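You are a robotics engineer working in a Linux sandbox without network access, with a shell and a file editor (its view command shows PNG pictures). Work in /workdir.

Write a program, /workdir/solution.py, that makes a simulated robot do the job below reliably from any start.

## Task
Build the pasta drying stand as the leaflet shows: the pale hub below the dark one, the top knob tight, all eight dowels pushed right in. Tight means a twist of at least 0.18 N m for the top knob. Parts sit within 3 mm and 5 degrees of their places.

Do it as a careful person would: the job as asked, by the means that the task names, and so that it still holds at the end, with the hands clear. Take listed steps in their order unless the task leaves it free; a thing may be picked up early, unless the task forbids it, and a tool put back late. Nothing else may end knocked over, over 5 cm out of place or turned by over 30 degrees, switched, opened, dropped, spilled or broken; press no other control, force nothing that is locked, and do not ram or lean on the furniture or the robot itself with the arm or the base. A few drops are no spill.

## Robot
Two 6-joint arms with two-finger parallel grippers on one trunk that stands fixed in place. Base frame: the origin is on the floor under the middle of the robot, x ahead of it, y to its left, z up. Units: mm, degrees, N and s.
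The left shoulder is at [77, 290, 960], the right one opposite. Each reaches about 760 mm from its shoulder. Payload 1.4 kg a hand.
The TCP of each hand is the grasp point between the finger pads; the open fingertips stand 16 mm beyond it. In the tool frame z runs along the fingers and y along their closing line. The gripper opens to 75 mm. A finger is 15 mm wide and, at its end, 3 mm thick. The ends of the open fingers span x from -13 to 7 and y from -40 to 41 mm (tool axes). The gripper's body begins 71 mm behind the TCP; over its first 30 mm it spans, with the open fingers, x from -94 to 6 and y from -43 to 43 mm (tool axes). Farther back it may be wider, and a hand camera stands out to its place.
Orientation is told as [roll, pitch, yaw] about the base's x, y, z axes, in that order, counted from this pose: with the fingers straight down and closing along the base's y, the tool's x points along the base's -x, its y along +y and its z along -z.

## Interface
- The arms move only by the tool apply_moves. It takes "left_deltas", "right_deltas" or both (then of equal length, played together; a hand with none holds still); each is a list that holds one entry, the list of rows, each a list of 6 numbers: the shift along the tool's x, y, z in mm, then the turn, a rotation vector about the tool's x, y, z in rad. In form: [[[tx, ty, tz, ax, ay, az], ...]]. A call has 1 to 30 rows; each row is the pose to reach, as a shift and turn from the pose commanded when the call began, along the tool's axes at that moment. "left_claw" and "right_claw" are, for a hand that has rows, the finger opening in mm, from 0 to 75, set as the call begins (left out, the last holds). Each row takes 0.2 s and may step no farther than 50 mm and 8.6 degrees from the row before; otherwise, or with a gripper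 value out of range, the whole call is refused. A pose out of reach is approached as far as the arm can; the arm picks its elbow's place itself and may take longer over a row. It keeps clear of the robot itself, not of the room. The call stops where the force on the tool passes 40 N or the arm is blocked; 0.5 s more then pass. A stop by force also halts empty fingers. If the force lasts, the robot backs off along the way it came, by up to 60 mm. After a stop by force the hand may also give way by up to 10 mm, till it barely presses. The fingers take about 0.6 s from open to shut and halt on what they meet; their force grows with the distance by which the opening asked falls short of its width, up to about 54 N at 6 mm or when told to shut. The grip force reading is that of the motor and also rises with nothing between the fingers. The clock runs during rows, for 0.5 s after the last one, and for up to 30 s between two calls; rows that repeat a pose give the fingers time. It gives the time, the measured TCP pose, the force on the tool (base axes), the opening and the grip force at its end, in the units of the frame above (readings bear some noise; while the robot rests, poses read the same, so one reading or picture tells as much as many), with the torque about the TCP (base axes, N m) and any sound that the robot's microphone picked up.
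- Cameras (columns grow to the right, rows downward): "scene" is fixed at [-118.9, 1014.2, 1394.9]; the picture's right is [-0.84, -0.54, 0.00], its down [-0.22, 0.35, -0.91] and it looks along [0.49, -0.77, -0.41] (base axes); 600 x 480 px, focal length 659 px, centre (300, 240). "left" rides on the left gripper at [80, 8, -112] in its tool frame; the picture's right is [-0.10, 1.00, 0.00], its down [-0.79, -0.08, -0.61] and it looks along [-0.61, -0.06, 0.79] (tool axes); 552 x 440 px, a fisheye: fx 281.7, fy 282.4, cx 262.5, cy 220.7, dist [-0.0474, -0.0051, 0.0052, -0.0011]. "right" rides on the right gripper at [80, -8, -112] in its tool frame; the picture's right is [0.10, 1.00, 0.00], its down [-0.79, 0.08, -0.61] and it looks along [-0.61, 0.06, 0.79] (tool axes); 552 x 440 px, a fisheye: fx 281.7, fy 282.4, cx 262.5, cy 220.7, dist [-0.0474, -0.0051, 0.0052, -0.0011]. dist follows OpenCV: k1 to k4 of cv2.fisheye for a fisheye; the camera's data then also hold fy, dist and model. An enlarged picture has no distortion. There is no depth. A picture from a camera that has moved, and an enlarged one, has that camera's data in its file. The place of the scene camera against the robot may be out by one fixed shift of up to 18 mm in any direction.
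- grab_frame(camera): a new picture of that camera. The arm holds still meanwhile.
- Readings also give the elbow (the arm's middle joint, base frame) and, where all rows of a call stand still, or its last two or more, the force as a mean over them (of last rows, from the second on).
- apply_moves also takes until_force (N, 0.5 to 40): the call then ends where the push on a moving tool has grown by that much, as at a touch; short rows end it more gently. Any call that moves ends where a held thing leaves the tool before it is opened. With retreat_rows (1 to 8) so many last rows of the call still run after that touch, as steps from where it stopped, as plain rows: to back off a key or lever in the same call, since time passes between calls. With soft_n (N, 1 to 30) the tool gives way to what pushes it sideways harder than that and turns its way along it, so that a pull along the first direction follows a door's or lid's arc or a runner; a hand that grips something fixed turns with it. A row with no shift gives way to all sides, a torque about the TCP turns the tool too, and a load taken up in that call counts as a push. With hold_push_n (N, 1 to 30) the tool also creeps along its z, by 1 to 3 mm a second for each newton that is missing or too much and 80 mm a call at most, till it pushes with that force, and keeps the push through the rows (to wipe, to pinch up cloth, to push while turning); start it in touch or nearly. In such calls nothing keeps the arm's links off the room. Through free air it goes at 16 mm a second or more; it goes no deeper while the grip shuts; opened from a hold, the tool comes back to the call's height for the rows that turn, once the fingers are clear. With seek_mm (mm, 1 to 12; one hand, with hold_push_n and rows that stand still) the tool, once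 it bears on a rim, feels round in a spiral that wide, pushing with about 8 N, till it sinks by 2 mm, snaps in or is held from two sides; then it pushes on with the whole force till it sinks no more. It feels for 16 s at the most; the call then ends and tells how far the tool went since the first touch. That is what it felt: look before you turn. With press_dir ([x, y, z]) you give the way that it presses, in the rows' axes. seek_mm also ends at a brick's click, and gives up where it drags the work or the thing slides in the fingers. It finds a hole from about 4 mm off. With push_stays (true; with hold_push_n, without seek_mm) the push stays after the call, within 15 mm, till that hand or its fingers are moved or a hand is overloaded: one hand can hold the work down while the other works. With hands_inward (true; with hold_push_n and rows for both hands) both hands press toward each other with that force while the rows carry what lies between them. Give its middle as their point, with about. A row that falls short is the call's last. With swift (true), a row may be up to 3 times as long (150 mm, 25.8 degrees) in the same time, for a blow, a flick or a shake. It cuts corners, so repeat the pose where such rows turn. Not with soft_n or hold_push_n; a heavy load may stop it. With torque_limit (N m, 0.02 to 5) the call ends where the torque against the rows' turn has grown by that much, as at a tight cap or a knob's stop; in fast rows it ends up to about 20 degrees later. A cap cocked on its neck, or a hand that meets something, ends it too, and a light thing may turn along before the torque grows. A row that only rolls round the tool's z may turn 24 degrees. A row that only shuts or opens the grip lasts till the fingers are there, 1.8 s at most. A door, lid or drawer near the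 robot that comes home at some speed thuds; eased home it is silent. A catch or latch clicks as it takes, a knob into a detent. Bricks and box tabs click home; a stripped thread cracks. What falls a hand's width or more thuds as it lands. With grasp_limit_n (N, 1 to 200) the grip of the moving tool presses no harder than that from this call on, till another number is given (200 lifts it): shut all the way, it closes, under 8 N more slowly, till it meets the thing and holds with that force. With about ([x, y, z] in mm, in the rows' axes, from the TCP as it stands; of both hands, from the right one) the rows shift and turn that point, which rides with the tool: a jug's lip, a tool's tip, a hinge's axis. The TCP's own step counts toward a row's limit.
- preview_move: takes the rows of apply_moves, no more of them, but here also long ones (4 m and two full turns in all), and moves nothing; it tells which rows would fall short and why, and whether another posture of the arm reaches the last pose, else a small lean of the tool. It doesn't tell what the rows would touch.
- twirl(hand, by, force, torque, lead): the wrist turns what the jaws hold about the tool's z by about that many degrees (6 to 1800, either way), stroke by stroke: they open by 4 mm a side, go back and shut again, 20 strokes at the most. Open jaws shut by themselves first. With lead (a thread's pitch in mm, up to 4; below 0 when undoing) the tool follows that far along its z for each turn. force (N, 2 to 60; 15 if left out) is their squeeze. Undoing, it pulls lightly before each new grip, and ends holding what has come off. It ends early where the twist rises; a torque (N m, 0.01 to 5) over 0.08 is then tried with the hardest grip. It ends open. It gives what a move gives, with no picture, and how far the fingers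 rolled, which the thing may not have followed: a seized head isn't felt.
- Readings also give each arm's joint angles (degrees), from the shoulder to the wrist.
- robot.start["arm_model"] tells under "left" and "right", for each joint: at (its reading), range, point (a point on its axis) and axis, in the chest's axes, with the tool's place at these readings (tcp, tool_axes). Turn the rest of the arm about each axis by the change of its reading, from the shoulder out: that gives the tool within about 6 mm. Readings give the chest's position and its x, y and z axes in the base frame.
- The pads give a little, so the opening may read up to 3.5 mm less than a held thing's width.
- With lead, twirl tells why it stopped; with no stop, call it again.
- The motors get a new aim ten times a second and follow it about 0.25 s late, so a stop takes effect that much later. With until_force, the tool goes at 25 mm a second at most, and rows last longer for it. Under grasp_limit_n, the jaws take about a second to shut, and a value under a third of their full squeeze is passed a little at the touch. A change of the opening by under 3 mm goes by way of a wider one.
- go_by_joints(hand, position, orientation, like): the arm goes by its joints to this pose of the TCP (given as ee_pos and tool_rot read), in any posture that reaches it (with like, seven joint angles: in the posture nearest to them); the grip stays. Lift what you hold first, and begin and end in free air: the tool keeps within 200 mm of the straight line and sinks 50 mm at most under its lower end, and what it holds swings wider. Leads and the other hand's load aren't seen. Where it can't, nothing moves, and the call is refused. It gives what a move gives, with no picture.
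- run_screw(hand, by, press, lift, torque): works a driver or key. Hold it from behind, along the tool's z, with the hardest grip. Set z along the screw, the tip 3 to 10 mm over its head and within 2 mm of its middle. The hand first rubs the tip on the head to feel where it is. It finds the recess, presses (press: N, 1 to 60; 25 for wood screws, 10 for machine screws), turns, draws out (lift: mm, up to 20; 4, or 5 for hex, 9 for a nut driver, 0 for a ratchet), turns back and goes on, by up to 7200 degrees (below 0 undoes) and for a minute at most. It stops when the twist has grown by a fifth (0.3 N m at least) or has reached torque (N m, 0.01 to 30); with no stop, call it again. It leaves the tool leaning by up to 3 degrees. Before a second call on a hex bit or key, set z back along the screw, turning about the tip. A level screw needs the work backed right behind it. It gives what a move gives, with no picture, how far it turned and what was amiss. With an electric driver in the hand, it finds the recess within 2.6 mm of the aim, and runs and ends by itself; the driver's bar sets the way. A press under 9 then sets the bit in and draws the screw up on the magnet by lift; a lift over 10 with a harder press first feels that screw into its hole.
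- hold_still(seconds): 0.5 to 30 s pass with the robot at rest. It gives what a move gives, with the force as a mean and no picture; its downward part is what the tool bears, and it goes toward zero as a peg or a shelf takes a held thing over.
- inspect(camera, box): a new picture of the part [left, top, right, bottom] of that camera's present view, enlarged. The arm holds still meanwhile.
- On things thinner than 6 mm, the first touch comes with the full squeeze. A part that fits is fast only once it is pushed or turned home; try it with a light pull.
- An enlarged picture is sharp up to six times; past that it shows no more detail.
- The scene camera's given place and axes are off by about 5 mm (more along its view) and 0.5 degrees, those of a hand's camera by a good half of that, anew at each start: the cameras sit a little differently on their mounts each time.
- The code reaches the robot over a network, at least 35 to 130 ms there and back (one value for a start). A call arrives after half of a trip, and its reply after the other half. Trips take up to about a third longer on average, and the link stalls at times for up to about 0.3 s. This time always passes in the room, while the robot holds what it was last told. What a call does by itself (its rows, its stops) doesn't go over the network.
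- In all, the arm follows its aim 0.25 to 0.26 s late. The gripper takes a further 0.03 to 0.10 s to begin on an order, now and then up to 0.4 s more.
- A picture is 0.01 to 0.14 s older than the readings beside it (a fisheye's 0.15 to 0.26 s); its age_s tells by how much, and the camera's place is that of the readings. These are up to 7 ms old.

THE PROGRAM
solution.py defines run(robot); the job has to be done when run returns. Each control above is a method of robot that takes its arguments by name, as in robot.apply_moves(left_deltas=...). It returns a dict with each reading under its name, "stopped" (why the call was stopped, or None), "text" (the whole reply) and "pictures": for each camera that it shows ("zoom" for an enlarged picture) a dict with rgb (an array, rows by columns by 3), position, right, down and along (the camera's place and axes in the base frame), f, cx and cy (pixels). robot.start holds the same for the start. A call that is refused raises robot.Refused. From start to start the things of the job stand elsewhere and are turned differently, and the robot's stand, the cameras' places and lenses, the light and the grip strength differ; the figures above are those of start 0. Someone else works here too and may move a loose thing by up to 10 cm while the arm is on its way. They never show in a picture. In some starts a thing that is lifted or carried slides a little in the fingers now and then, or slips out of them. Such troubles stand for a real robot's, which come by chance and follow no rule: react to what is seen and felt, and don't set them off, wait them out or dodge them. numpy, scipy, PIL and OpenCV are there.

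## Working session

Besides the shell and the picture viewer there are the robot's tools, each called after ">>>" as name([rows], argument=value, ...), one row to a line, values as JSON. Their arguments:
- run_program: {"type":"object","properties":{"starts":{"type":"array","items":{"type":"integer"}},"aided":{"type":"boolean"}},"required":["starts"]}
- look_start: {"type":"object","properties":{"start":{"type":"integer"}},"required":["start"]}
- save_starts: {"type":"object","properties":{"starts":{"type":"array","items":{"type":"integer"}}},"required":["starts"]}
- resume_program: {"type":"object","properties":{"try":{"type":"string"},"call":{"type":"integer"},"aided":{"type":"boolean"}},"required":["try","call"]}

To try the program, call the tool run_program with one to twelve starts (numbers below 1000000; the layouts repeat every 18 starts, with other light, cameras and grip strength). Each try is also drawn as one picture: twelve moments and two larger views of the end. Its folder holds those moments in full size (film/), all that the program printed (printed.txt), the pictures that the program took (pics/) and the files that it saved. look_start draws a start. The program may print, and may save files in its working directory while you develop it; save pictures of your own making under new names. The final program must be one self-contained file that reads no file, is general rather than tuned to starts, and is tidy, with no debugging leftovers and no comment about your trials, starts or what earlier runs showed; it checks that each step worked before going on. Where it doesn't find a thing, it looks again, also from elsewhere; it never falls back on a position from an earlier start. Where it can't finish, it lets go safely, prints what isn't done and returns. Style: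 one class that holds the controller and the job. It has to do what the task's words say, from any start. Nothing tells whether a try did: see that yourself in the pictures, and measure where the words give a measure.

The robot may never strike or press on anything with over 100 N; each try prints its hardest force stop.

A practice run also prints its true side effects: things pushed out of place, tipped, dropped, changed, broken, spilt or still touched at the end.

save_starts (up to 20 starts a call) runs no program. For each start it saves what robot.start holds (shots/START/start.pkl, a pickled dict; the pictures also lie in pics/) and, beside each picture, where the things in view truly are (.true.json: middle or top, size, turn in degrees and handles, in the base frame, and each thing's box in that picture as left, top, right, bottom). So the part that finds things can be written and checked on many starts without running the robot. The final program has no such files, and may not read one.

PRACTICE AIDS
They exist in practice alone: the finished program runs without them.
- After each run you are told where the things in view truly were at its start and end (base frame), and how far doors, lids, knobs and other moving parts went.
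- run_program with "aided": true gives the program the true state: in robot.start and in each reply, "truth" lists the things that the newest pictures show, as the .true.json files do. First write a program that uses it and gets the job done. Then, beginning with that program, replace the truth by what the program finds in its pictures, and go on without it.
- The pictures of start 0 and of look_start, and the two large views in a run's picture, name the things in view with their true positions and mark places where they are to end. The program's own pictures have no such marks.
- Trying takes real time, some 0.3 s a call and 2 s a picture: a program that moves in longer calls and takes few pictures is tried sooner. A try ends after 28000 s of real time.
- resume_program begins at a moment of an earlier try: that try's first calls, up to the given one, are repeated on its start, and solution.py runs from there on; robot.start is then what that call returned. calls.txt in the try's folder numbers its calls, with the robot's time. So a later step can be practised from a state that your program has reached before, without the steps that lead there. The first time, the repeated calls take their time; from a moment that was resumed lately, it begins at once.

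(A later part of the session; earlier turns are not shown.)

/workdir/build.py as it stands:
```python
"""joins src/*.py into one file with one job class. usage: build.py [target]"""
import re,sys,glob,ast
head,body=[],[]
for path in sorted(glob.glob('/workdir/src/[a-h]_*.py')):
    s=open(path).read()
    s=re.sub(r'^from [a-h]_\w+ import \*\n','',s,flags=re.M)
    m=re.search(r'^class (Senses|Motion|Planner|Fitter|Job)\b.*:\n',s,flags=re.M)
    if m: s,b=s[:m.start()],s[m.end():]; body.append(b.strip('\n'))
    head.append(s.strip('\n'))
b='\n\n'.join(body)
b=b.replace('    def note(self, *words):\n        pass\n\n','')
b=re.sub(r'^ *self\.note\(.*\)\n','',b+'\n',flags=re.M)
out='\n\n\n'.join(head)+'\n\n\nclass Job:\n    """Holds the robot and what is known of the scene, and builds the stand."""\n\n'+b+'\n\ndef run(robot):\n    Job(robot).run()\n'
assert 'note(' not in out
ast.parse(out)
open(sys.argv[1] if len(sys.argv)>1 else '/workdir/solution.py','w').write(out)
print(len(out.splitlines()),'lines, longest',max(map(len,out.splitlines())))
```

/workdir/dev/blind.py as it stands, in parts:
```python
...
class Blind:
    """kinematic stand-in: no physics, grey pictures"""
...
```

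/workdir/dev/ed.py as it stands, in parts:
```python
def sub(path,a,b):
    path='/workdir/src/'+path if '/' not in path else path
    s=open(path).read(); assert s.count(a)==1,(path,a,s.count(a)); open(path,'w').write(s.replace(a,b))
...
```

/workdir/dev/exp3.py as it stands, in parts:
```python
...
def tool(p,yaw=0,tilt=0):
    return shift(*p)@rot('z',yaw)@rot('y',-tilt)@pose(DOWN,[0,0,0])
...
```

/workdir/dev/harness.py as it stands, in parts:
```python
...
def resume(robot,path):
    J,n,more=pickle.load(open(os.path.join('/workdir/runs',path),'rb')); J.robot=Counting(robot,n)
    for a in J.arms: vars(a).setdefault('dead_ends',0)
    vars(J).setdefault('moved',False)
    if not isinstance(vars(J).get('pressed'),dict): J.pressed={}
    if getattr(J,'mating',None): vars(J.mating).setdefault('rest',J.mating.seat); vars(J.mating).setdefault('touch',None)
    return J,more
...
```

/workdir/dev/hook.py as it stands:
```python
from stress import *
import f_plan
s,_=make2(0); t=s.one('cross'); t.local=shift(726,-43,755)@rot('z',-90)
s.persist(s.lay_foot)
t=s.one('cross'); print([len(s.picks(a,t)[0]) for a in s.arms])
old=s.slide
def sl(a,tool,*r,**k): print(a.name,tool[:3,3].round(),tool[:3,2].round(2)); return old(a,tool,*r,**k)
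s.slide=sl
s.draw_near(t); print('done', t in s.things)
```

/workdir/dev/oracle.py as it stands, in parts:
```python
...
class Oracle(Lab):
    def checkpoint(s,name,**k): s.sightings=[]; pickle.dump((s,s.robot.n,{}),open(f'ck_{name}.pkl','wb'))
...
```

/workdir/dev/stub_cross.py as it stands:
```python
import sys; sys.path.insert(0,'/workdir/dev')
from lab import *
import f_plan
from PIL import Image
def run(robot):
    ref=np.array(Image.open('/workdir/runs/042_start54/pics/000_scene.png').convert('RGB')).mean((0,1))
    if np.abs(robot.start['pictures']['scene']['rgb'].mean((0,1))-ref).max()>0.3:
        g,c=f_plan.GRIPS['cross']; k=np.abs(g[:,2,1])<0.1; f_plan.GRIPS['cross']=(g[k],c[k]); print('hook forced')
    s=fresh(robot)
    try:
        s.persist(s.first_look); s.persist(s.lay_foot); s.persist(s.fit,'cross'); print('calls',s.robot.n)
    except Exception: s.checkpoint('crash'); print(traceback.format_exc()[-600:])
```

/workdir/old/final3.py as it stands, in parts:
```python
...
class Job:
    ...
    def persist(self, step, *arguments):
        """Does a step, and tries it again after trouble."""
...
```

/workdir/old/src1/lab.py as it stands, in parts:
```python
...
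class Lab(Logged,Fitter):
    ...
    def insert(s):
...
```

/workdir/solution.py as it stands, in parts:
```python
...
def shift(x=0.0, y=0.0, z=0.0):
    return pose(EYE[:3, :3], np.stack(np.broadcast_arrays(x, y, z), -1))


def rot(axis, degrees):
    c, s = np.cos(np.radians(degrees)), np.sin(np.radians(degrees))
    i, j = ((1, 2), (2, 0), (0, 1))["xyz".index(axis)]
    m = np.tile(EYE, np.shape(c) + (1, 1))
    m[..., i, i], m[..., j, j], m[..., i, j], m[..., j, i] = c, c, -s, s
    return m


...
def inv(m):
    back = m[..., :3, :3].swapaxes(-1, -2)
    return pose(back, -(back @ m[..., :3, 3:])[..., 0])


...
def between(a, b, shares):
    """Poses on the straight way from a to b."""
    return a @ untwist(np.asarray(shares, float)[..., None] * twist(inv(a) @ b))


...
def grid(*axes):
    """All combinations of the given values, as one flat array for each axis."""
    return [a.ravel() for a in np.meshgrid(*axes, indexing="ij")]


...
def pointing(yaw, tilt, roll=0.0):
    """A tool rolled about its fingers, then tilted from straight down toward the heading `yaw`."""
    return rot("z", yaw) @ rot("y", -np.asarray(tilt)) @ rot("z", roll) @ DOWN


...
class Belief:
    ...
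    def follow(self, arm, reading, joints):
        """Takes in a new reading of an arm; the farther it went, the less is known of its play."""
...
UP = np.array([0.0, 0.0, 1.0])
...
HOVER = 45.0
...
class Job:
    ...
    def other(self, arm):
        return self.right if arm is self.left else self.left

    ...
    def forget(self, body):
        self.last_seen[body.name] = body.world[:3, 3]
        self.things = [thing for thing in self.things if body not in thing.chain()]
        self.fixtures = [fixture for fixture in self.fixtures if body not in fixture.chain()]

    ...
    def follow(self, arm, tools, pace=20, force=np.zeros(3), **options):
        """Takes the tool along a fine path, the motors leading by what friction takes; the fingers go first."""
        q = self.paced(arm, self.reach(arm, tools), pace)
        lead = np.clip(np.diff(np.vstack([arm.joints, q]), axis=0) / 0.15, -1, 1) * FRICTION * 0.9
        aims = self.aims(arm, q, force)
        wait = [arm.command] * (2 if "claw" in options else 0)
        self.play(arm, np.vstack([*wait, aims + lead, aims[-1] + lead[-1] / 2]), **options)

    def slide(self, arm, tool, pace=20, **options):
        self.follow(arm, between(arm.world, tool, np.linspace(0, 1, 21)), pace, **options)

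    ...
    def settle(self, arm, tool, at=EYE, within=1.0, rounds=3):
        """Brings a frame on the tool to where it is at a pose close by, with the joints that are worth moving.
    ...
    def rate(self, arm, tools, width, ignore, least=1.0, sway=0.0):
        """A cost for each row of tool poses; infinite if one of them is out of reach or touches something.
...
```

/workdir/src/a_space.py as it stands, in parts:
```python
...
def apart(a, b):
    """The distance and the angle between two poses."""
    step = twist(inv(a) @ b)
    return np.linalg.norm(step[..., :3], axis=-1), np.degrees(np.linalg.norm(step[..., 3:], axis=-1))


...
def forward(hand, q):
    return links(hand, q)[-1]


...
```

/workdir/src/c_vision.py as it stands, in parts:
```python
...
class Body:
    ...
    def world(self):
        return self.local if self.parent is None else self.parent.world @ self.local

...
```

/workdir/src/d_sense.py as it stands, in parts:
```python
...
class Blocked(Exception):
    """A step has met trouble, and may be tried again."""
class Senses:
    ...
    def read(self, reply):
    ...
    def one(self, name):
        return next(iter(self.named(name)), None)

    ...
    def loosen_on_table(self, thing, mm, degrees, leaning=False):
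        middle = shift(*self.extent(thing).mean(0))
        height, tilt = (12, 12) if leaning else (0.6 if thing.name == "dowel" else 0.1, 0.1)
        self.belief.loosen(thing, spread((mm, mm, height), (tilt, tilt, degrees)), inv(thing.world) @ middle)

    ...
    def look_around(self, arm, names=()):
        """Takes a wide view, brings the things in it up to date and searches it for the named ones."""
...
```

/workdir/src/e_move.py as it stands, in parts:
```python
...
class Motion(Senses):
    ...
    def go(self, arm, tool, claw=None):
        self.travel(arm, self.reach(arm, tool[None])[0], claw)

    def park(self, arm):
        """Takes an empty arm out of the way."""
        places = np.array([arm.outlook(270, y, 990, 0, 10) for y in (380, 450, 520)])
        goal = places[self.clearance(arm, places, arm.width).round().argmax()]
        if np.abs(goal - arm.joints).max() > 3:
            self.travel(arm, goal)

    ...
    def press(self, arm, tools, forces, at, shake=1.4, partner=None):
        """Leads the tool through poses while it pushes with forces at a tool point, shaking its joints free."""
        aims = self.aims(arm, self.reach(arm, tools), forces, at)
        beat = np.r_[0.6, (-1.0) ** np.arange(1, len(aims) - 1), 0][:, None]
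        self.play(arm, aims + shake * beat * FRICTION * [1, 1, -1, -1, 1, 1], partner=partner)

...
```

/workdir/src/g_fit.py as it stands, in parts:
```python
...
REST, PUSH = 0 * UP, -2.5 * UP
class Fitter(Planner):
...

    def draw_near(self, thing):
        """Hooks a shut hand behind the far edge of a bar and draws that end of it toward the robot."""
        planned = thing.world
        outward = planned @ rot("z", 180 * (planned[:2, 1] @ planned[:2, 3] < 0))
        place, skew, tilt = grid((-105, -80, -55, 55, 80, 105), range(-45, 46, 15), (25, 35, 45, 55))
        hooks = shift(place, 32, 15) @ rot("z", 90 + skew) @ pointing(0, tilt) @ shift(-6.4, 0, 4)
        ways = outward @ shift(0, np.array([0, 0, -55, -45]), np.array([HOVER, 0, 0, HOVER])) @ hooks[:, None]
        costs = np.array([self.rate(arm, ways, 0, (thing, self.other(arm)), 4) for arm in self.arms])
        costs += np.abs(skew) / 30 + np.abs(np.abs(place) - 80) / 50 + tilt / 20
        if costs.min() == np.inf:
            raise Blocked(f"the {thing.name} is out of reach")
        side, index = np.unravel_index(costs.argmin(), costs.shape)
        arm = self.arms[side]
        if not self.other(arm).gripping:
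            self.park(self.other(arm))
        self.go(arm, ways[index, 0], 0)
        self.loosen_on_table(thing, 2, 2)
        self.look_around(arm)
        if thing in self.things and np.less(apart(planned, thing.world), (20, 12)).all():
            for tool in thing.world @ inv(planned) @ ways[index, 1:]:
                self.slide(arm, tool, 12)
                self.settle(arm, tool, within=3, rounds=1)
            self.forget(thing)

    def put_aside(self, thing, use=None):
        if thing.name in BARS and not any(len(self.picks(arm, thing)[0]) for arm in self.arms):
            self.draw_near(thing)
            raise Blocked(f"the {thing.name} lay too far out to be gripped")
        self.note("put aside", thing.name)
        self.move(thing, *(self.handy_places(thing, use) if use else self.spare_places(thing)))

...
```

```bash
cd /workdir && grep -n "PUSH\b.*=\|REST.*=" solution.py | head -3; python3 - <<'E'
import sys; sys.path.insert(0,'dev')
from ed import sub
sub('g_fit.py','''        place, skew, tilt = grid((-105, -80, -55, 55, 80, 105), range(-45, 46, 15), (25, 35, 45, 55))
        hooks = shift(place, 32, 15) @ rot("z", 90 + skew) @ pointing(0, tilt) @ shift(-6.4, 0, 4)
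        ways = outward @ shift(0, np.array([0, 0, -55, -45]), np.array([HOVER, 0, 0, HOVER])) @ hooks[:, None]
        costs = np.array([self.rate(arm, ways, 0, (thing, self.other(arm)), 4) for arm in self.arms])
        costs += np.abs(skew) / 30 + np.abs(np.abs(place) - 80) / 50 + tilt / 20
''','''        place, skew, tilt, roll = grid((-105, -80, -55, 55, 80, 105), range(-45, 46, 15), range(35, 66, 5), (-90, 90))
        hooks = shift(place, 30, 15) @ pointing(90 + skew, tilt) @ shift(-6.4, 0, 4) @ rot("z", roll)
        ways = outward @ shift(0, np.array([0, 0, -65, -55]), np.array([HOVER, 0, 0, HOVER])) @ hooks[:, None]
        costs = np.array([self.rate(arm, ways, 0, (thing, self.other(arm)), 8)
                          + self.rate(arm, ways[:, :2], 0, (self.other(arm),), 0) / 10 for arm in self.arms])
        costs += np.abs(skew) / 30 + np.abs(np.abs(place) - 80) / 50 + tilt / 10
''')
sub('g_fit.py','''            for tool in thing.world @ inv(planned) @ ways[index, 1:]:
                self.slide(arm, tool, 12)
                self.settle(arm, tool, within=3, rounds=1)
            self.forget(thing)
''','''            behind, drawn, above = thing.world @ inv(planned) @ ways[index, 1:]
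            self.slide(arm, behind)
            self.settle(arm, behind, within=3, rounds=1)
            self.follow(arm, between(behind, drawn, np.linspace(0, 1, 21)), 8, -2.5 * UP)
            self.slide(arm, above)
            self.forget(thing)
''')
E
python3 build.py && python3 dev/lint.py solution.py 120; cp solution.py old/final3.py
cd dev; python3 hook.py 2>&1 | tail -5; sed -i 's/shift(726,-43,755)@rot(.z.,-90)/shift(686,-43,755)@rot("z",-83)/' hook.py;  python3 hook.py 2>&1 | tail -5; cd ..; cp dev/stub_cross.py solution.py
```

```text
1042:REST, PUSH = 0 * UP, -2.5 * UP
2013:            state = self.push(m, (aim, PUSH), (4, (aim := aim + placed(3 * way)), PUSH), (1, aim, PUSH))
2068:            self.push(m, (aim, REST), (9, aim, REST), shake=1.1)
2543 lines, longest 120
unused []
0 long
[0, 0]
right [ 761. -118.  773.] [ 0.58  0.58 -0.57]
right [ 706. -118.  818.] [ 0.58  0.58 -0.57]
done False
[0, 0]
right [ 733. -118.  772.] [ 0.7   0.09 -0.71]
right [ 678. -125.  817.] [ 0.7   0.09 -0.71]
done False
```

```bash
cd /workdir && sed -i 's/np.linspace(0, 1, 21)), 8, -2.5 \* UP)/np.linspace(0, 1, 21)), 8, PUSH)/' src/g_fit.py && python3 build.py && python3 dev/lint.py solution.py 120; cp solution.py old/final3.py; cp dev/stub_cross.py solution.py; grep -n "PUSH" src/*.py | head -5; cd dev; python3 hook.py 2>&1 | tail -2
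```

```text
2543 lines, longest 120
unused []
0 long
src/g_fit.py:67:REST, PUSH = 0 * UP, -2.5 * UP
src/g_fit.py:183:        self.press(arm, tools, np.linspace(REST, PUSH, len(tools)), carry(thing.local, thing.shape.middle()), 0.9)
src/g_fit.py:213:            self.follow(arm, between(behind, drawn, np.linspace(0, 1, 21)), 8, PUSH)
src/g_fit.py:290:        state = self.push(m, (placed(side, m.state()[2], lean), REST), (4, aim, REST), (3, aim, PUSH), (3, aim, PUSH))
src/g_fit.py:293:            state = self.push(m, (aim, PUSH), (4, (aim := aim + placed(3 * way)), PUSH), (1, aim, PUSH))
right [ 678. -125.  817.] [ 0.7   0.09 -0.71]
done False
```

>>> run_program(starts=[54,18], aided=true)

```text
start 54: the program ran to its end; ended at 247 s after 179 calls; force stops 0; side effects: none; picture: runs/043_start54/film.png
truly, at the start (base frame, mm): drilled foot bar middle [567.0, 143.0, 755.0], turned -180.0 degrees; cross bar middle [686.0, -41.0, 755.0], turned -83.0 degrees; post middle [538.0, -225.0, 753.0], turned -91.0 degrees; lifting rod middle [718.0, -283.0, 818.0], turned -176.0 degrees; pale hub middle [396.0, -293.0, 754.0], turned -86.0 degrees; dowel middle [426.0, 359.0, 757.0], turned 165.0 degrees; dowel middle [467.0, 349.0, 757.0], turned 165.0 degrees; dowel middle [508.0, 338.0, 757.0], turned 165.0 degrees; dowel middle [548.0, 328.0, 757.0], turned 165.0 degrees; dark hub middle [485.0, -339.0, 754.0], turned -63.0 degrees; dowel middle [589.0, 317.0, 757.0], turned 165.0 degrees; dowel middle [630.0, 306.0, 757.0], turned 165.0 degrees; dowel middle [670.0, 296.0, 757.0], turned 165.0 degrees; dowel middle [711.0, 285.0, 757.0], turned 165.0 degrees; spacer middle [537.0, -162.0, 760.0], turned 55.0 degrees; cover disc middle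 [495.0, -442.0, 745.0], turned 15.0 degrees
truly, at the end (base frame, mm): drilled foot bar middle [457.0, -22.0, 755.0], turned 165.0 degrees; cross bar middle [457.0, -22.0, 755.0], turned 74.0 degrees; post middle [538.0, -225.0, 753.0], turned -91.0 degrees; lifting rod middle [718.0, -283.0, 818.0], turned -176.0 degrees; pale hub middle [396.0, -293.0, 754.0], turned -86.0 degrees; dowel middle [426.0, 359.0, 757.0], turned 165.0 degrees; dowel middle [508.0, 338.0, 757.0], turned 165.0 degrees; dowel middle [548.0, 328.0, 757.0], turned 165.0 degrees; dark hub middle [485.0, -339.0, 754.0], turned -63.0 degrees; dowel middle [589.0, 317.0, 757.0], turned 165.0 degrees; dowel middle [630.0, 306.0, 757.0], turned 165.0 degrees; dowel middle [670.0, 296.0, 757.0], turned 165.0 degrees; dowel middle [711.0, 285.0, 757.0], turned 165.0 degrees; spacer middle [537.0, -162.0, 760.0], turned 55.0 degrees; cover disc middle [495.0, -442.0, 745.0], turned 15.0 degrees; top knob middle [386.0, -404.0, 755.0], turned 26.0 degrees
calls 179

start 18: the program ran to its end; ended at 154 s after 106 calls; force stops 0; side effects: none; picture: runs/043_start18/film.png
truly, at the start (base frame, mm): drilled foot bar middle [567.0, 143.0, 755.0], turned -180.0 degrees; cross bar middle [686.0, -41.0, 755.0], turned -83.0 degrees; post middle [538.0, -225.0, 753.0], turned -91.0 degrees; lifting rod middle [718.0, -283.0, 818.0], turned -176.0 degrees; pale hub middle [396.0, -293.0, 754.0], turned -86.0 degrees; dowel middle [426.0, 359.0, 757.0], turned 165.0 degrees; dowel middle [467.0, 349.0, 757.0], turned 165.0 degrees; dowel middle [508.0, 338.0, 757.0], turned 165.0 degrees; dowel middle [548.0, 328.0, 757.0], turned 165.0 degrees; dark hub middle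 [485.0, -339.0, 754.0], turned -63.0 degrees; dowel middle [589.0, 317.0, 757.0], turned 165.0 degrees; dowel middle [630.0, 306.0, 757.0], turned 165.0 degrees; dowel middle [670.0, 296.0, 757.0], turned 165.0 degrees; dowel middle [711.0, 285.0, 757.0], turned 165.0 degrees; spacer middle [537.0, -162.0, 760.0], turned 55.0 degrees; cover disc middle [495.0, -442.0, 745.0], turned 15.0 degrees
truly, at the end (base frame, mm): drilled foot bar middle [461.0, -27.0, 755.0], turned 165.0 degrees; cross bar middle [736.0, -95.0, 755.0], turned -84.0 degrees; post middle [538.0, -225.0, 753.0], turned -91.0 degrees; lifting rod middle [718.0, -283.0, 818.0], turned -176.0 degrees; pale hub middle [396.0, -293.0, 754.0], turned -86.0 degrees; dowel middle [426.0, 359.0, 757.0], turned 165.0 degrees; dowel middle [467.0, 349.0, 757.0], turned 165.0 degrees; dowel middle [508.0, 338.0, 757.0], turned 165.0 degrees; dowel middle [548.0, 328.0, 757.0], turned 165.0 degrees; dark hub middle [485.0, -339.0, 754.0], turned -63.0 degrees; dowel middle [589.0, 317.0, 757.0], turned 165.0 degrees; dowel middle [630.0, 306.0, 757.0], turned 165.0 degrees; dowel middle [670.0, 296.0, 757.0], turned 165.0 degrees; dowel middle [711.0, 285.0, 757.0], turned 165.0 degrees; spacer middle [537.0, -162.0, 760.0], turned 55.0 degrees; cover disc middle [495.0, -442.0, 745.0], turned 15.0 degrees
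hook forced
Trouble: the cross lay too far out to be gripped
Trouble: the cross is out of reach
Trouble: the cross is out of reach
Trouble: the cross is out of reach
Trouble: the cross is out of reach
Trouble: the cross is out of reach
Trouble: the cross is out of reach
Trouble: the cross is out of reach
Trouble: the cross is out of reach
Trouble: the cross is out of reach
Trouble: the cross is out of reach
Trouble: the cross is out of reach
Traceback (most recent call last):
  File "solution.py", line 11, in run
    s.persist(s.first_look); s.persist(s.lay_foot); s.persist(s.fit,'cross'); print('calls',s.robot.n)
                                                    ~~~~~~~~~^^^^^^^^^^^^^^^
  File "/workdir/src/h_job.py", line 363, in persist
    raise GiveUp(reason)
d_sense.GiveUp: the cross is out of reach
```

```bash
cd /workdir && cp old/final3.py solution.py; for r in 54 18; do echo == $r; grep -v " look \| wide " runs/043_start$r/log.txt | sed -n '1,200p' | grep "plan\|aside\|TROUBLE\|pick\|DONE\|site\|found\|identif" | cut -c1-170 | head -22; done; tail -32 runs/043_start18/calls.txt | tr '\n' ';'; tail -40 runs/043_start18/log.txt | cut -c1-200 | head -28; ls runs/043_start18/film runs/043_start18/pics/*.png | xargs -n1 basename| tail -22 | tr '\n' ' '
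```

```text
== 54
14 10.2 identify spacer [ 541. -123.] spacer True [1.48 1.48 1.47]
15 10.2 identify post [695. 346.] post False [0.21]
16 10.2 identify pale [472. 147.] pale False [0.3  0.24 0.21]
17 10.2 identify dowel [430. 366.] dowel True [0.99]
21 15.4 identify knob [ 388. -402.] knob True [0.96]
22 15.4 identify disc [ 502. -441.] disc True [1.42 1.42 1.41]
23 15.4 identify dark [ 487. -336.] dark True [1.26 1.26 0.85]
24 15.4 identify foot [568. 147.] foot True [1.42 1.18 0.92]
25 15.4 identify pale [ 397. -291.] pale True [1.49 1.49 1.07]
29 22.3 identify dowel [508. 339.] dowel True [0.97]
30 22.3 identify dowel [466. 345.] dowel True [0.97]
31 22.3 identify dowel [553. 327.] dowel True [0.96]
35 28.5 identify post [ 720. -164.] post False [0.18]
36 28.5 identify cross [685. -42.] cross True [1.49 0.86]
40 34.0 identify block [ 721. -285.] block True [1.49]
41 34.0 identify post [ 413. -225.] post True [0.91]
42 34.0 identify dowel [589. 315.] dowel True [0.97]
43 34.0 identify dowel [631. 306.] dowel True [0.97]
52 50.1 question foot [567.52 141.88] bare False found False
55 56.3 question dowel [549.96 327.8 ] bare False found False
55 56.3 question dowel [590.58 316.79] bare False found False
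55 56.3 question dowel [631.31 305.94] bare False found False
== 18
14 10.4 identify spacer [ 541. -135.] spacer True [1.47 1.47 1.46]
15 10.4 identify post [453. 410.] post False [0.24]
16 10.4 identify pale [469. 144.] pale False [0.27 0.25 0.23]
17 10.4 identify dowel [427. 363.] dowel True [0.99]
21 15.3 identify knob [ 388. -405.] knob True [0.99]
22 15.3 identify disc [ 502. -441.] disc True [1.49 1.49 1.46]
23 15.3 identify dark [ 484. -339.] dark True [1.25 1.24 0.86]
24 15.3 identify foot [565. 147.] foot True [1.47 1.22 1.  ]
25 15.3 identify pale [ 394. -291.] pale True [1.48 1.48 1.07]
29 22.1 identify dowel [466. 348.] dowel True [0.98]
30 22.1 identify dowel [508. 339.] dowel True [0.97]
34 27.8 identify post [ 720. -167.] post False [0.21]
35 27.8 identify cross [685. -42.] cross True [1.49 0.83]
39 33.1 identify block [ 718. -285.] block True [1.48]
40 33.1 identify post [ 413. -225.] post True [0.91]
41 33.1 identify dowel [670. 294.] dowel True [0.96]
42 33.1 identify dowel [589. 315.] dowel True [0.98]
43 33.1 identify dowel [631. 309.] dowel True [0.97]
44 33.1 identify dowel [550. 330.] dowel True [0.96]
50 44.8 question post [ 410.96 -225.29] bare False found False
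56 56.0 question dowel [671.8 294.8] bare False found False
56 56.0 question dowel [590.31 316.38] bare False found False
75 110.5 s apply_moves;76 112.0 s apply_moves;77 113.6 s apply_moves;78 114.7 s hold_still;79 114.7 s grab_frame;80 115.6 s inspect;81 119.1 s apply_moves;82 120.1 s hold_still;83 120.2 s grab_frame;84 121.6 s inspect;85 121.9 s grab_frame;86 123.5 s inspect;87 125.2 s apply_moves;88 126.3 s apply_moves;89 128.3 s apply_moves;90 129.3 s apply_moves;91 130.2 s apply_moves;92 132.1 s apply_moves;93 133.1 s hold_still;94 133.2 s grab_frame;95 134.7 s inspect;96 138.9 s apply_moves;97 142.9 s apply_moves;98 143.9 s hold_still;99 144.0 s grab_frame;100 145.6 s apply_moves;101 146.6 s apply_moves;102 148.3 s apply_moves;103 152.1 s apply_moves;104 153.2 s hold_still;105 153.2 s grab_frame;106 154.4 s inspect;100 145.6 play r 2  F [-2. -1.  0.] w 0.0 at [ 730.3 -121.7  824. ] 
101 146.6 play r 2 {'right_claw': 44.0} F [-4. -1. -1.] w 43.5 at [ 730.8 -122.3  825.9] 
102 148.3 play r 5  F [ 6.  2. -1.] w 43.5 at [ 702.1 -127.5  848.9] 
103 152.1 play r 16 {'right_claw': 75.0} F [ 4.  2. -0.] w 74.6 at [502.4 -84.8 992.9] 
105 153.2 wide r:spa95 r:foo100 r:dow77 r:blo98 r:rod89 r:pos67
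106 153.2 identify cross [700. -90.] cross True [1.4  0.91 0.57]
106 153.2 plan cross None inf
106 153.2 CHECKPOINT trouble106
106 153.2 TROUBLE the cross is out of reach Blocked < fit put_aside draw_near
106 153.2 plan cross None inf
106 153.2 CHECKPOINT trouble106
106 153.2 TROUBLE the cross is out of reach Blocked < fit put_aside draw_near
106 153.2 plan cross None inf
106 153.2 CHECKPOINT trouble106
106 153.2 TROUBLE the cross is out of reach Blocked < fit put_aside draw_near
106 153.2 plan cross None inf
106 153.2 CHECKPOINT trouble106
106 153.2 TROUBLE the cross is out of reach Blocked < fit put_aside draw_near
106 153.2 plan cross None inf
106 153.2 CHECKPOINT trouble106
106 153.2 TROUBLE the cross is out of reach Blocked < fit put_aside draw_near
106 153.2 plan cross None inf
106 153.2 CHECKPOINT trouble106
106 153.2 TROUBLE the cross is out of reach Blocked < fit put_aside draw_near
106 153.2 plan cross None inf
106 153.2 CHECKPOINT trouble106
106 153.2 TROUBLE the cross is out of reach Blocked < fit put_aside draw_near
106 153.2 plan cross None inf
099_left.png 100_zoom.png 101_left.png 102_zoom.png 112_left.png 113_zoom.png 118_right.png 125_right.png 126_zoom.png film: 00_0s.png 01_10s.png 02_21s.png 03_32s.png 04_45s.png 05_56s.png 06_64s.png 07_99s.png 08_112s.png 09_126s.png 10_143s.png 11_154s.png 
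```

View /workdir/runs/043_start18/film.png

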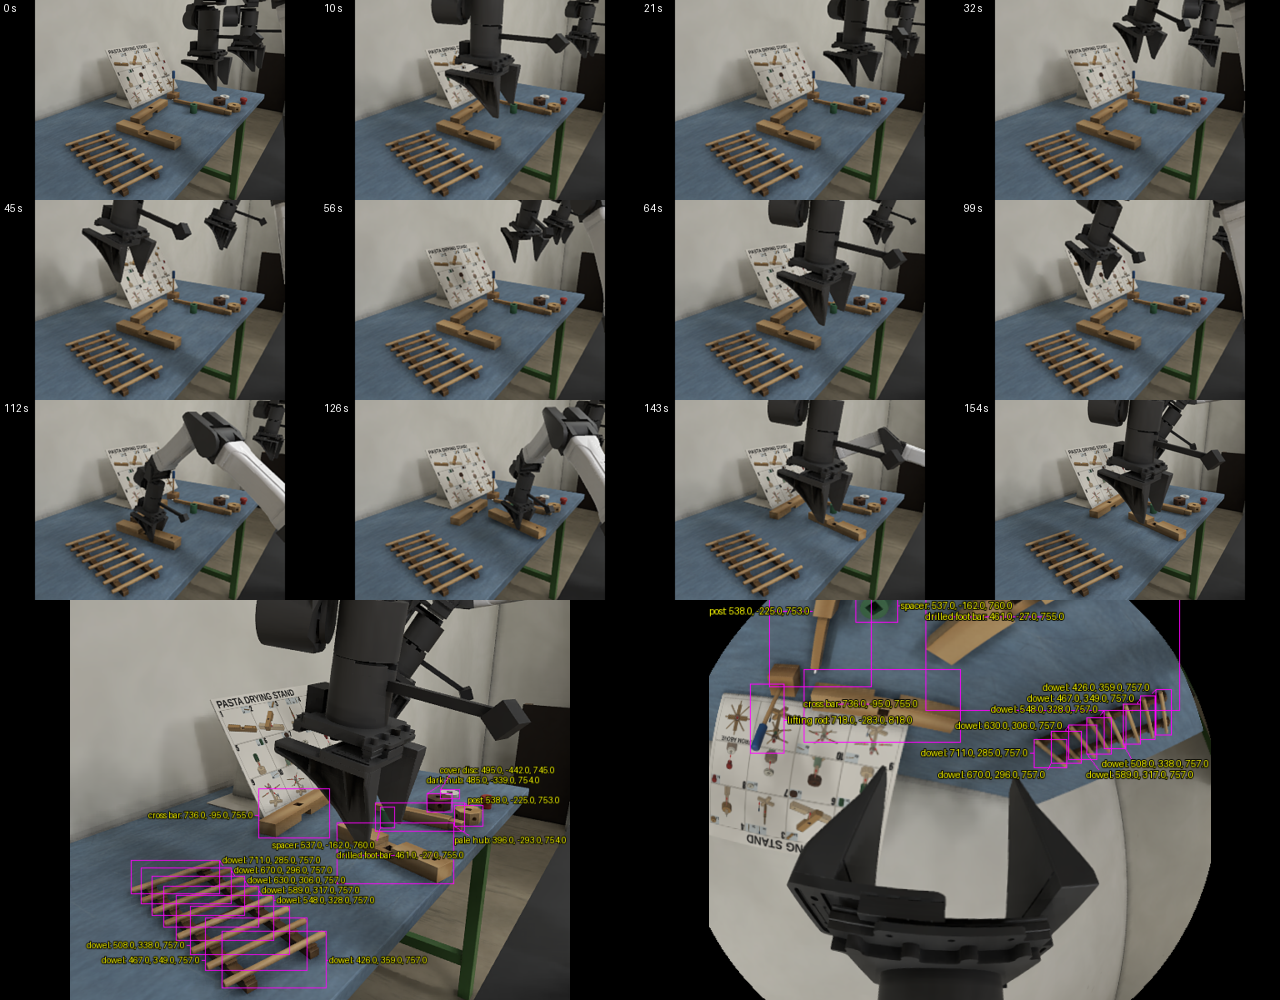

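View /workdir/runs/043_start54/film.png

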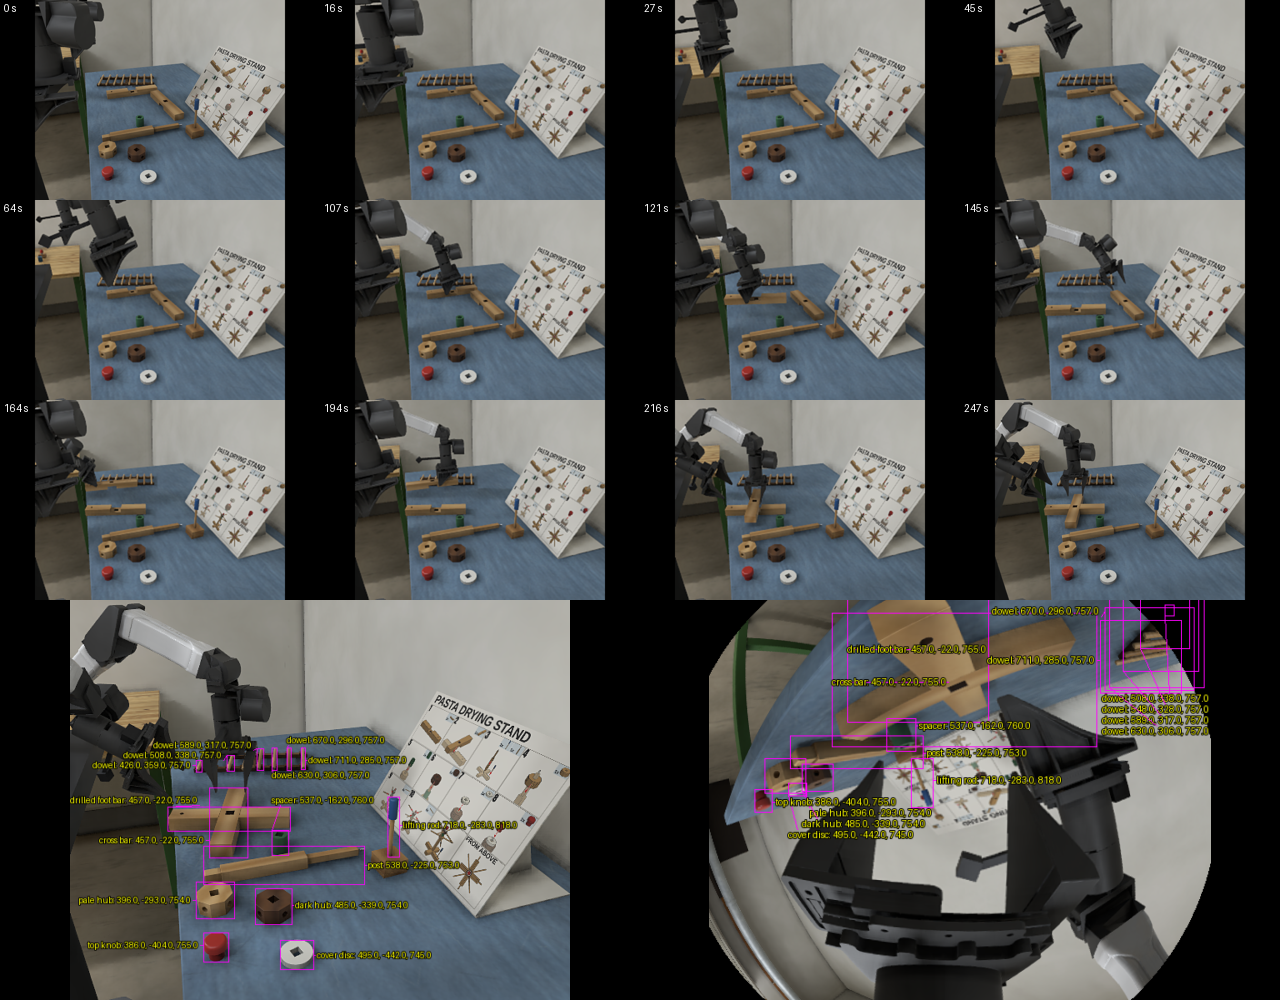

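```bash
cd /workdir && grep -n "^9[5-9] \|^100 " runs/043_start18/log.txt | cut -c1-170; grep "plan\|aside\|TROUBLE\|pick\|DONE" runs/043_start54/log.txt | cut -c1-120; grep -n -A16 "def resume" dev/harness.py; ls runs/043_start18/*.pkl; python3 - <<'E'
import sys,re; sys.path.insert(0,'dev')
p='src/g_fit.py'; t=open(p).read()
a=t.index('    def draw_near'); b=t.index('    def put_aside')
t=t[:a]+'''    def draw_near(self, thing):
        """Presses shut fingertips on a bar, off its middle, and draws it toward the robot."""
        planned = thing.world
        outward = planned @ rot("z", 180 * (planned[:2, 1] @ planned[:2, 3] < 0))
        place, across, skew, tilt, roll = grid((-105, -75, -45, 45, 75, 105), (8, -6), range(-45, 46, 15),
                                               range(30, 66, 5), (-90, 0, 90))
        tips = shift(place, across, 15) @ pointing(90 + skew, tilt) @ shift(-4, 0, -16) @ rot("z", roll)
        ways = outward @ shift(0, np.array([0, 0, -60, -60]), np.array([HOVER, 0, 0, HOVER])) @ tips[:, None]
        costs = np.array([self.rate(arm, ways, 0, (thing, self.other(arm)), 8)
                          + self.rate(arm, shift(z=5) @ ways[:, :2], 0, (self.other(arm),)) / 10 for arm in self.arms])
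        costs += np.abs(skew) / 30 + np.abs(np.abs(place) - 75) / 50 + tilt / 10 - across / 10
        if costs.min() == np.inf:
            raise Blocked(f"the {thing.name} is out of reach")
        side, index = np.unravel_index(costs.argmin(), costs.shape)
        arm = self.arms[side]
        if not self.other(arm).gripping:
            self.park(self.other(arm))
        self.go(arm, ways[index, 0], 0)
        self.loosen_on_table(thing, 2, 2)
        self.look_around(arm)
        if thing in self.things and np.less(apart(planned, thing.world), (20, 12)).all():
            touching, drawn, above = thing.world @ inv(planned) @ ways[index, 1:]
            self.slide(arm, shift(z=6) @ touching)
            self.settle(arm, shift(z=6) @ touching, within=3, rounds=1)
            self.press(arm, np.array([touching] * 5), np.linspace(REST, 2.4 * PUSH, 5), 16 * UP, 0.5)
            self.follow(arm, between(touching, drawn, np.linspace(0, 1, 21)), 8, 2.4 * PUSH)
            self.slide(arm, above)
            self.forget(thing)

'''+t[b:]
open(p,'w').write(t)
E
cat > dev/hook3.py <<'E'
from oracle import *
import os
os.makedirs('/tmp/h3',exist_ok=True); os.chdir('/tmp/h3')
R=Blind(0); s,_=resume(R,'043_start18/ck_trouble106.pkl'); s.__class__=Oracle; s.start_pic=R.start['pictures']['left']
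for a in s.arms: R.T[a.name]=forward(a.name,a.command); R.r[a.name+'_gripper_width']=a.width
t=s.one('cross'); print(t.world[:3,3].round())
old=s.slide
def sl(a,tool,*r,**k): print(a.name,tool[:3,3].round(),tool[:3,2].round(2),tool[:3,0].round(2)); return old(a,tool,*r,**k)
s.slide=sl; t0=time.process_time()
s.draw_near(t); print('done', t in s.things, time.process_time()-t0)
E
cd dev; python3 hook3.py 2>&1 | tail -5
```

```text
84:95 133.1 look l:foo100 l:fin99 l:fin100
85:95 133.1 CHECKPOINT 02
86:95 133.1 DONE lay_foot cpu 57 12:16
87:95 133.1 plan cross None inf
88:96 138.9 play l 15  F [ 2. -1.  1.] w 61.7 at [275.9 379.8 993.7] 
89:97 142.9 play r 17 {'right_claw': 0.0} F [-7. -2.  2.] w 0.0 at [ 730.5 -118.9  824.7] 
90:99 143.9 wide r:blo89 r:pos90 MISSED cross
91:99 143.9 question cross [685.65 -42.75] bare True found False
92:99 143.9 CHECKPOINT trouble99
93:99 143.9 TROUBLE the cross lay too far out to be gripped Blocked < fit put_aside
94:100 145.6 play r 2  F [-2. -1.  0.] w 0.0 at [ 730.3 -121.7  824. ] 
64 72.6 DONE first_look cpu 26 12:14
75 112.5 pick error foot [ 0.57  0.54  0.12  0.05  0.19 -0.16]
95 135.4 DONE lay_foot cpu 59 12:16
95 135.4 plan cross left 9.73462703171264
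95 135.4 put aside cross
105 154.4 pick error cross [-1.62 -0.48  1.01 -0.91  0.07  0.05]
123 176.1 plan cross left 2.0902312182278484
131 190.4 pick error cross [-0.26 -0.23  0.12 -0.14  0.07  0.16]
179 246.1 DONE fit cross cpu 79 12:19
39:def resume(robot,path):
40-    J,n,more=pickle.load(open(os.path.join('/workdir/runs',path),'rb')); J.robot=Counting(robot,n)
41-    for a in J.arms: vars(a).setdefault('dead_ends',0)
42-    vars(J).setdefault('moved',False)
43-    if not isinstance(vars(J).get('pressed'),dict): J.pressed={}
44-    if getattr(J,'mating',None): vars(J.mating).setdefault('rest',J.mating.seat); vars(J.mating).setdefault('touch',None)
45-    return J,more
46-class Stop(BaseException): pass
47-class Replay:
48-    """feeds recorded replies back, whatever is asked; raises Stop after call `last`"""
49-    Refused=type('Refused',(Exception,),{})
50-    def __init__(s,run,last=10**9,skip=0):
51-        global RECORD; RECORD=False
52-        s.L=[x for x in replies(f'/workdir/runs/{run}/replies.pkl') if skip<x[0]<=last]; s.start=None
53-        d='/tmp/start'+run.split('start')[1]; os.makedirs(d,exist_ok=True); os.chdir(d); os.system('rm -f *')
54-        if os.path.exists(f'/workdir/runs/{run}/start.pkl'): s.start=pickle.load(open(f'/workdir/runs/{run}/start.pkl','rb'))
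55-    def __getattr__(s,k):
runs/043_start18/ck_01.pkl
runs/043_start18/ck_02.pkl
runs/043_start18/ck_crash.pkl
runs/043_start18/ck_trouble106.pkl
runs/043_start18/ck_trouble99.pkl
runs/043_start18/replies.pkl
runs/043_start18/start.pkl
[734. -97. 756.]
right [ 741. -169.  791.] [ 0.71 -0.11 -0.7 ] [0.15 0.99 0.  ]
right [ 681. -176.  829.] [ 0.71 -0.11 -0.7 ] [0.15 0.99 0.  ]
done False 1.060276441
```

```bash
cd /workdir && python3 build.py && python3 dev/lint.py solution.py 120; cp solution.py old/final3.py; cat > solution.py <<'E'
import sys; sys.path.insert(0,'/workdir/dev')
from lab import *
def run(robot):
    s,_=resume(robot,'043_start18/ck_trouble106.pkl')
    try: s.persist(s.fit,'cross'); print('calls',s.robot.n)
    except Exception: s.checkpoint('crash'); print(traceback.format_exc()[-600:])
E
cp solution.py dev/stub_res.py
```

```text
2545 lines, longest 120
unused []
0 long
```

>>> resume_program(try="043_start18", call=106, aided=true)

```text
start 18: the program ran to its end; ended at 331 s after 123 calls; force stops 0; side effects: none; picture: runs/044_start18/film.png
truly, at the start (base frame, mm): drilled foot bar middle [567.0, 143.0, 755.0], turned -180.0 degrees; cross bar middle [686.0, -41.0, 755.0], turned -83.0 degrees; post middle [538.0, -225.0, 753.0], turned -91.0 degrees; lifting rod middle [718.0, -283.0, 818.0], turned -176.0 degrees; pale hub middle [396.0, -293.0, 754.0], turned -86.0 degrees; dowel middle [426.0, 359.0, 757.0], turned 165.0 degrees; dowel middle [467.0, 349.0, 757.0], turned 165.0 degrees; dowel middle [508.0, 338.0, 757.0], turned 165.0 degrees; dowel middle [548.0, 328.0, 757.0], turned 165.0 degrees; dark hub middle [485.0, -339.0, 754.0], turned -63.0 degrees; dowel middle [589.0, 317.0, 757.0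], turned 165.0 degrees; dowel middle [630.0, 306.0, 757.0], turned 165.0 degrees; dowel middle [670.0, 296.0, 757.0], turned 165.0 degrees; dowel middle [711.0, 285.0, 757.0], turned 165.0 degrees; spacer middle [537.0, -162.0, 760.0], turned 55.0 degrees; cover disc middle [495.0, -442.0, 745.0], turned 15.0 degrees
truly, at the end (base frame, mm): drilled foot bar middle [458.0, -21.0, 755.0], turned 165.0 degrees; cross bar middle [458.0, -21.0, 755.0], turned -105.0 degrees; post middle [493.0, -221.0, 753.0], turned -88.0 degrees; lifting rod middle [718.0, -283.0, 818.0], turned -176.0 degrees; pale hub middle [396.0, -293.0, 754.0], turned -86.0 degrees; dowel middle [426.0, 359.0, 757.0], turned 165.0 degrees; dowel middle [467.0, 349.0, 757.0], turned 165.0 degrees; dowel middle [508.0, 338.0, 757.0], turned 165.0 degrees; dowel middle [548.0, 328.0, 757.0], turned 165.0 degrees; dark hub middle [485.0, -339.0, 754.0], turned -63.0 degrees; dowel middle [589.0, 317.0, 757.0], turned 165.0 degrees; dowel middle [630.0, 306.0, 757.0], turned 165.0 degrees; dowel middle [670.0, 296.0, 757.0], turned 165.0 degrees; dowel middle [711.0, 285.0, 757.0], turned 165.0 degrees; spacer middle [537.0, -162.0, 760.0], turned 55.0 degrees; cover disc middle [495.0, -442.0, 745.0], turned 15.0 degrees
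Trouble: the cross lay too far out to be gripped
Trouble: the cross lay too far out to be gripped
calls 229
```

```bash
cd /workdir && cp old/final3.py solution.py; sed -n 1,75p runs/044_start18/log.txt | cut -c1-130; grep "plan\|aside\|TROUBLE\|pick\|DONE" runs/044_start18/log.txt | cut -c1-120
```

```text
106 153.2 plan cross None inf
107 160.1 play r 18 {'right_claw': 0.0} F [-9. -2.  1.] w 0.0 at [ 738.7 -166.1  837.2] 
109 161.2 wide r:dis57 r:dar68 r:blo84 r:pos85 r:cro100
110 163.2 play r 5  F [-1.  0.  1.] w 0.0 at [ 742.9 -167.2  795.8] 
111 164.4 play r 3  F [-3. -1.  0.] w 0.0 at [ 740.6 -169.2  790.2] 
112 166.0 play r 5  F [3. 2. 6.] w 0.0 at [ 737.1 -168.8  779.6] 
113 170.0 play r 17  F [-1. -1.  5.] w 0.0 at [ 661.6 -180.7  752.4] 
114 171.9 play r 7  F [ 2.  0. -2.] w 0.0 at [ 680.4 -177.2  823.5] 
114 171.9 CHECKPOINT trouble114
114 171.9 TROUBLE the cross lay too far out to be gripped Blocked < fit put_aside
115 172.9 play r 2  F [ 1. -1.  0.] w 0.0 at [ 680.3 -178.   822.7] 
116 173.9 play r 2 {'right_claw': 44.0} F [ 0.  0. -0.] w 44.3 at [ 680.3 -177.8  822.9] 
117 175.3 play r 4  F [ 3. -0. -1.] w 44.3 at [ 652.4 -174.2  847.9] 
118 179.5 play r 18 {'right_claw': 75.0} F [ 0. -1. -2.] w 75.1 at [500.8 -87.5 986.8] 
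120 180.6 wide r:spa95 r:foo100 r:dow62 r:blo97 r:rod87 r:pos73
121 180.6 identify cross [ 697. -108.] cross True [1.41 0.82 0.32]
121 180.6 plan cross None inf
122 187.8 play r 18 {'right_claw': 0.0} F [-9. -2.  0.] w 0.2 at [ 714.5 -175.4  837.5] 
124 188.9 wide r:dis64 r:dar90 r:blo91 r:pos83 r:cro98
125 190.9 play r 5  F [-5. -1.  1.] w 0.2 at [ 718.8 -177.2  792.5] 
126 192.1 play r 3  F [-0. -0.  0.] w 0.2 at [ 720.1 -178.5  794.3] 
127 193.7 play r 5  F [0. 1. 6.] w 0.2 at [ 714.6 -179.7  780. ] 
128 197.3 play r 15  F [ 1. -0.  5.] w 0.2 at [ 662.7 -175.3  780.7] 
129 199.0 play r 6  F [-0.  0. -2.] w 0.2 at [ 659.5 -172.8  825.5] 
129 199.0 CHECKPOINT trouble129
129 199.0 TROUBLE the cross lay too far out to be gripped Blocked < fit put_aside
130 200.0 play r 2  F [2. 1. 0.] w 0.2 at [ 659.7 -173.9  825.6] 
131 201.0 play r 2 {'right_claw': 44.0} F [-3. -0. -0.] w 43.8 at [ 659.7 -174.2  825.2] 
132 202.4 play r 4  F [ 4.  1. -0.] w 43.8 at [ 636.8 -169.2  857.2] 
133 206.6 play r 18 {'right_claw': 75.0} F [ 3.  0. -1.] w 74.9 at [501.  -86.6 986. ] 
135 207.7 wide r:spa100 r:foo100 r:dow89 r:dow72 r:blo89 r:rod88 r:dow62 MISSED post
136 207.7 identify post [770. -12.] post False [0.26]
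136 207.7 question post [ 410.71 -224.8 ] bare False found False
137 207.7 identify cross [ 682. -111.] cross True [1.42 0.73 0.54]
137 207.7 plan cross right 7.271876431052377
137 207.7 put aside cross
138 215.8 play r 10 {'right_claw': 62.0} F [-0.  0.  0.] w 61.8 at [ 680.8 -187.1  817.8] 
140 216.8 wide r:spa99 r:foo87 r:blo98 r:rod93 r:cro100 MISSED post
140 216.8 question post [ 410.73 -224.74] bare False found False
141 216.8 look r:cro100 r:fin100 r:fin94
142 220.5 play r 5  F [ 6.  0. -0.] w 61.8 at [ 682.6 -187.   771.8] 
144 221.5 look r:cro97 r:fin55 r:fin100
145 223.0 play r 3  F [ 2. -1.  1.] w 61.8 at [ 682.  -187.7  766.4] 
146 224.2 play r 3  F [4. 1. 0.] w 61.8 at [ 680.8 -186.8  764. ] 
147 225.3 play r 3  F [ 8. -0.  0.] w 61.8 at [ 681.2 -189.2  762.7] 
147 225.3 pick error cross [ 1.35 -0.85 -0.15  0.61  0.53 -0.05]
148 226.8 play r 1 {'grasp_limit_n': 200, 'right_claw': 0.0} F [ 4. -1. -0.] w 43.7 at [ 682.8 -186.3  766.6] 
149 228.4 play r 5  F [-3. -1. -2.] w 43.7 at [ 683.4 -186.4  812.4] 
151 229.4 wide r:spa91 r:foo93 r:blo100 r:rod90 r:cro99 MISSED post
152 229.4 look r:cro99 r:fin83 r:fin96
152 229.4 held error [ 1.19 -0.42 -0.84 -5.39 -0.22  7.62]
153 235.1 play r 19  F [-2. -2. -2.] w 43.7 at [383.8 179.4 817.2] 
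155 236.2 wide r:spa87 r:dow86 r:foo98 r:dow82 r:dow87 r:blo96 r:rod91 r:dow95 r:dow95 r:dow53 r:cro100 MISSED dowel post
156 236.2 look r:cro100 r:fin80 r:fin96
157 236.2 wide r:spa87 r:dow88 r:foo99 r:dow81 r:dow86 r:blo95 r:rod91 r:dow92 r:dow96 r:dow53 r:cro100 MISSED dowel post
157 236.2 question post [ 410.44 -224.82] bare False found False
158 236.2 identify dowel [ 625. -153.] dowel False [0.92]
159 236.2 identify dowel [469. 429.] dowel False [0.92]
160 236.2 identify dowel [655. 330.] dowel False [0.46]
160 236.2 question dowel [670.83 295.46] bare False found False
161 243.8 play r 5  F [-0. -3. -1.] w 43.7 at [384.4 179.9 773.2] 
162 245.0 play r 3  F [-2. -8. -1.] w 43.7 at [384.9 179.7 770.9] 
163 247.0 play r 7  F [-2. -6.  1.] w 43.7 at [383.2 179.9 763.8] 
164 247.9 play r 2  F [ -3. -10.  -1.] w 43.7 at [384.4 181.  767.4] 
165 248.9 play r 2 {'right_claw': 61.7} F [ 2.  5. -0.] w 61.5 at [385.  183.4 771.6] 
166 250.5 play r 5  F [ 1.  4. -1.] w 61.5 at [355.8 187.  817.6] 
168 251.6 wide r:spa79 r:dow82 r:foo98 r:dow84 r:dow73 r:blo93 r:rod86 r:dow46 r:dow74 r:dow88 r:dow92 r:dow100 r:cro100 MISSED po
169 251.6 look r:cro100 r:fin78 r:fin83
169 251.6 plan cross left 2.069254091792529
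170 259.7 play r 20  F [ 3. -0.  2.] w 61.5 at [ 273.4 -379.2  989.6] 
171 262.7 play l 12 {'left_claw': 62.0} F [-7.  3.  0.] w 62.0 at [505.  178.1 812.7] 
173 263.7 wide l:spa98 l:dow66 l:foo98 l:dow91 l:dow97 l:blo99 l:rod100 l:dow71 l:dow96 l:dow70 l:dow97 l:cro100 MISSED dowel post
173 263.7 question post [ 410.48 -224.56] bare False found False
174 263.7 identify dowel [ 550. -105.] dowel False [0.53]
174 263.7 question dowel [711.47 284.15] bare False found False
106 153.2 plan cross None inf
114 171.9 TROUBLE the cross lay too far out to be gripped Blocked < fit put_aside
121 180.6 plan cross None inf
129 199.0 TROUBLE the cross lay too far out to be gripped Blocked < fit put_aside
137 207.7 plan cross right 7.271876431052377
137 207.7 put aside cross
147 225.3 pick error cross [ 1.35 -0.85 -0.15  0.61  0.53 -0.05]
169 251.6 plan cross left 2.069254091792529
181 275.0 pick error cross [ 0.29  0.65 -1.72  0.14 -0.46 -0.02]
229 330.1 DONE fit cross cpu 37 12:30
```

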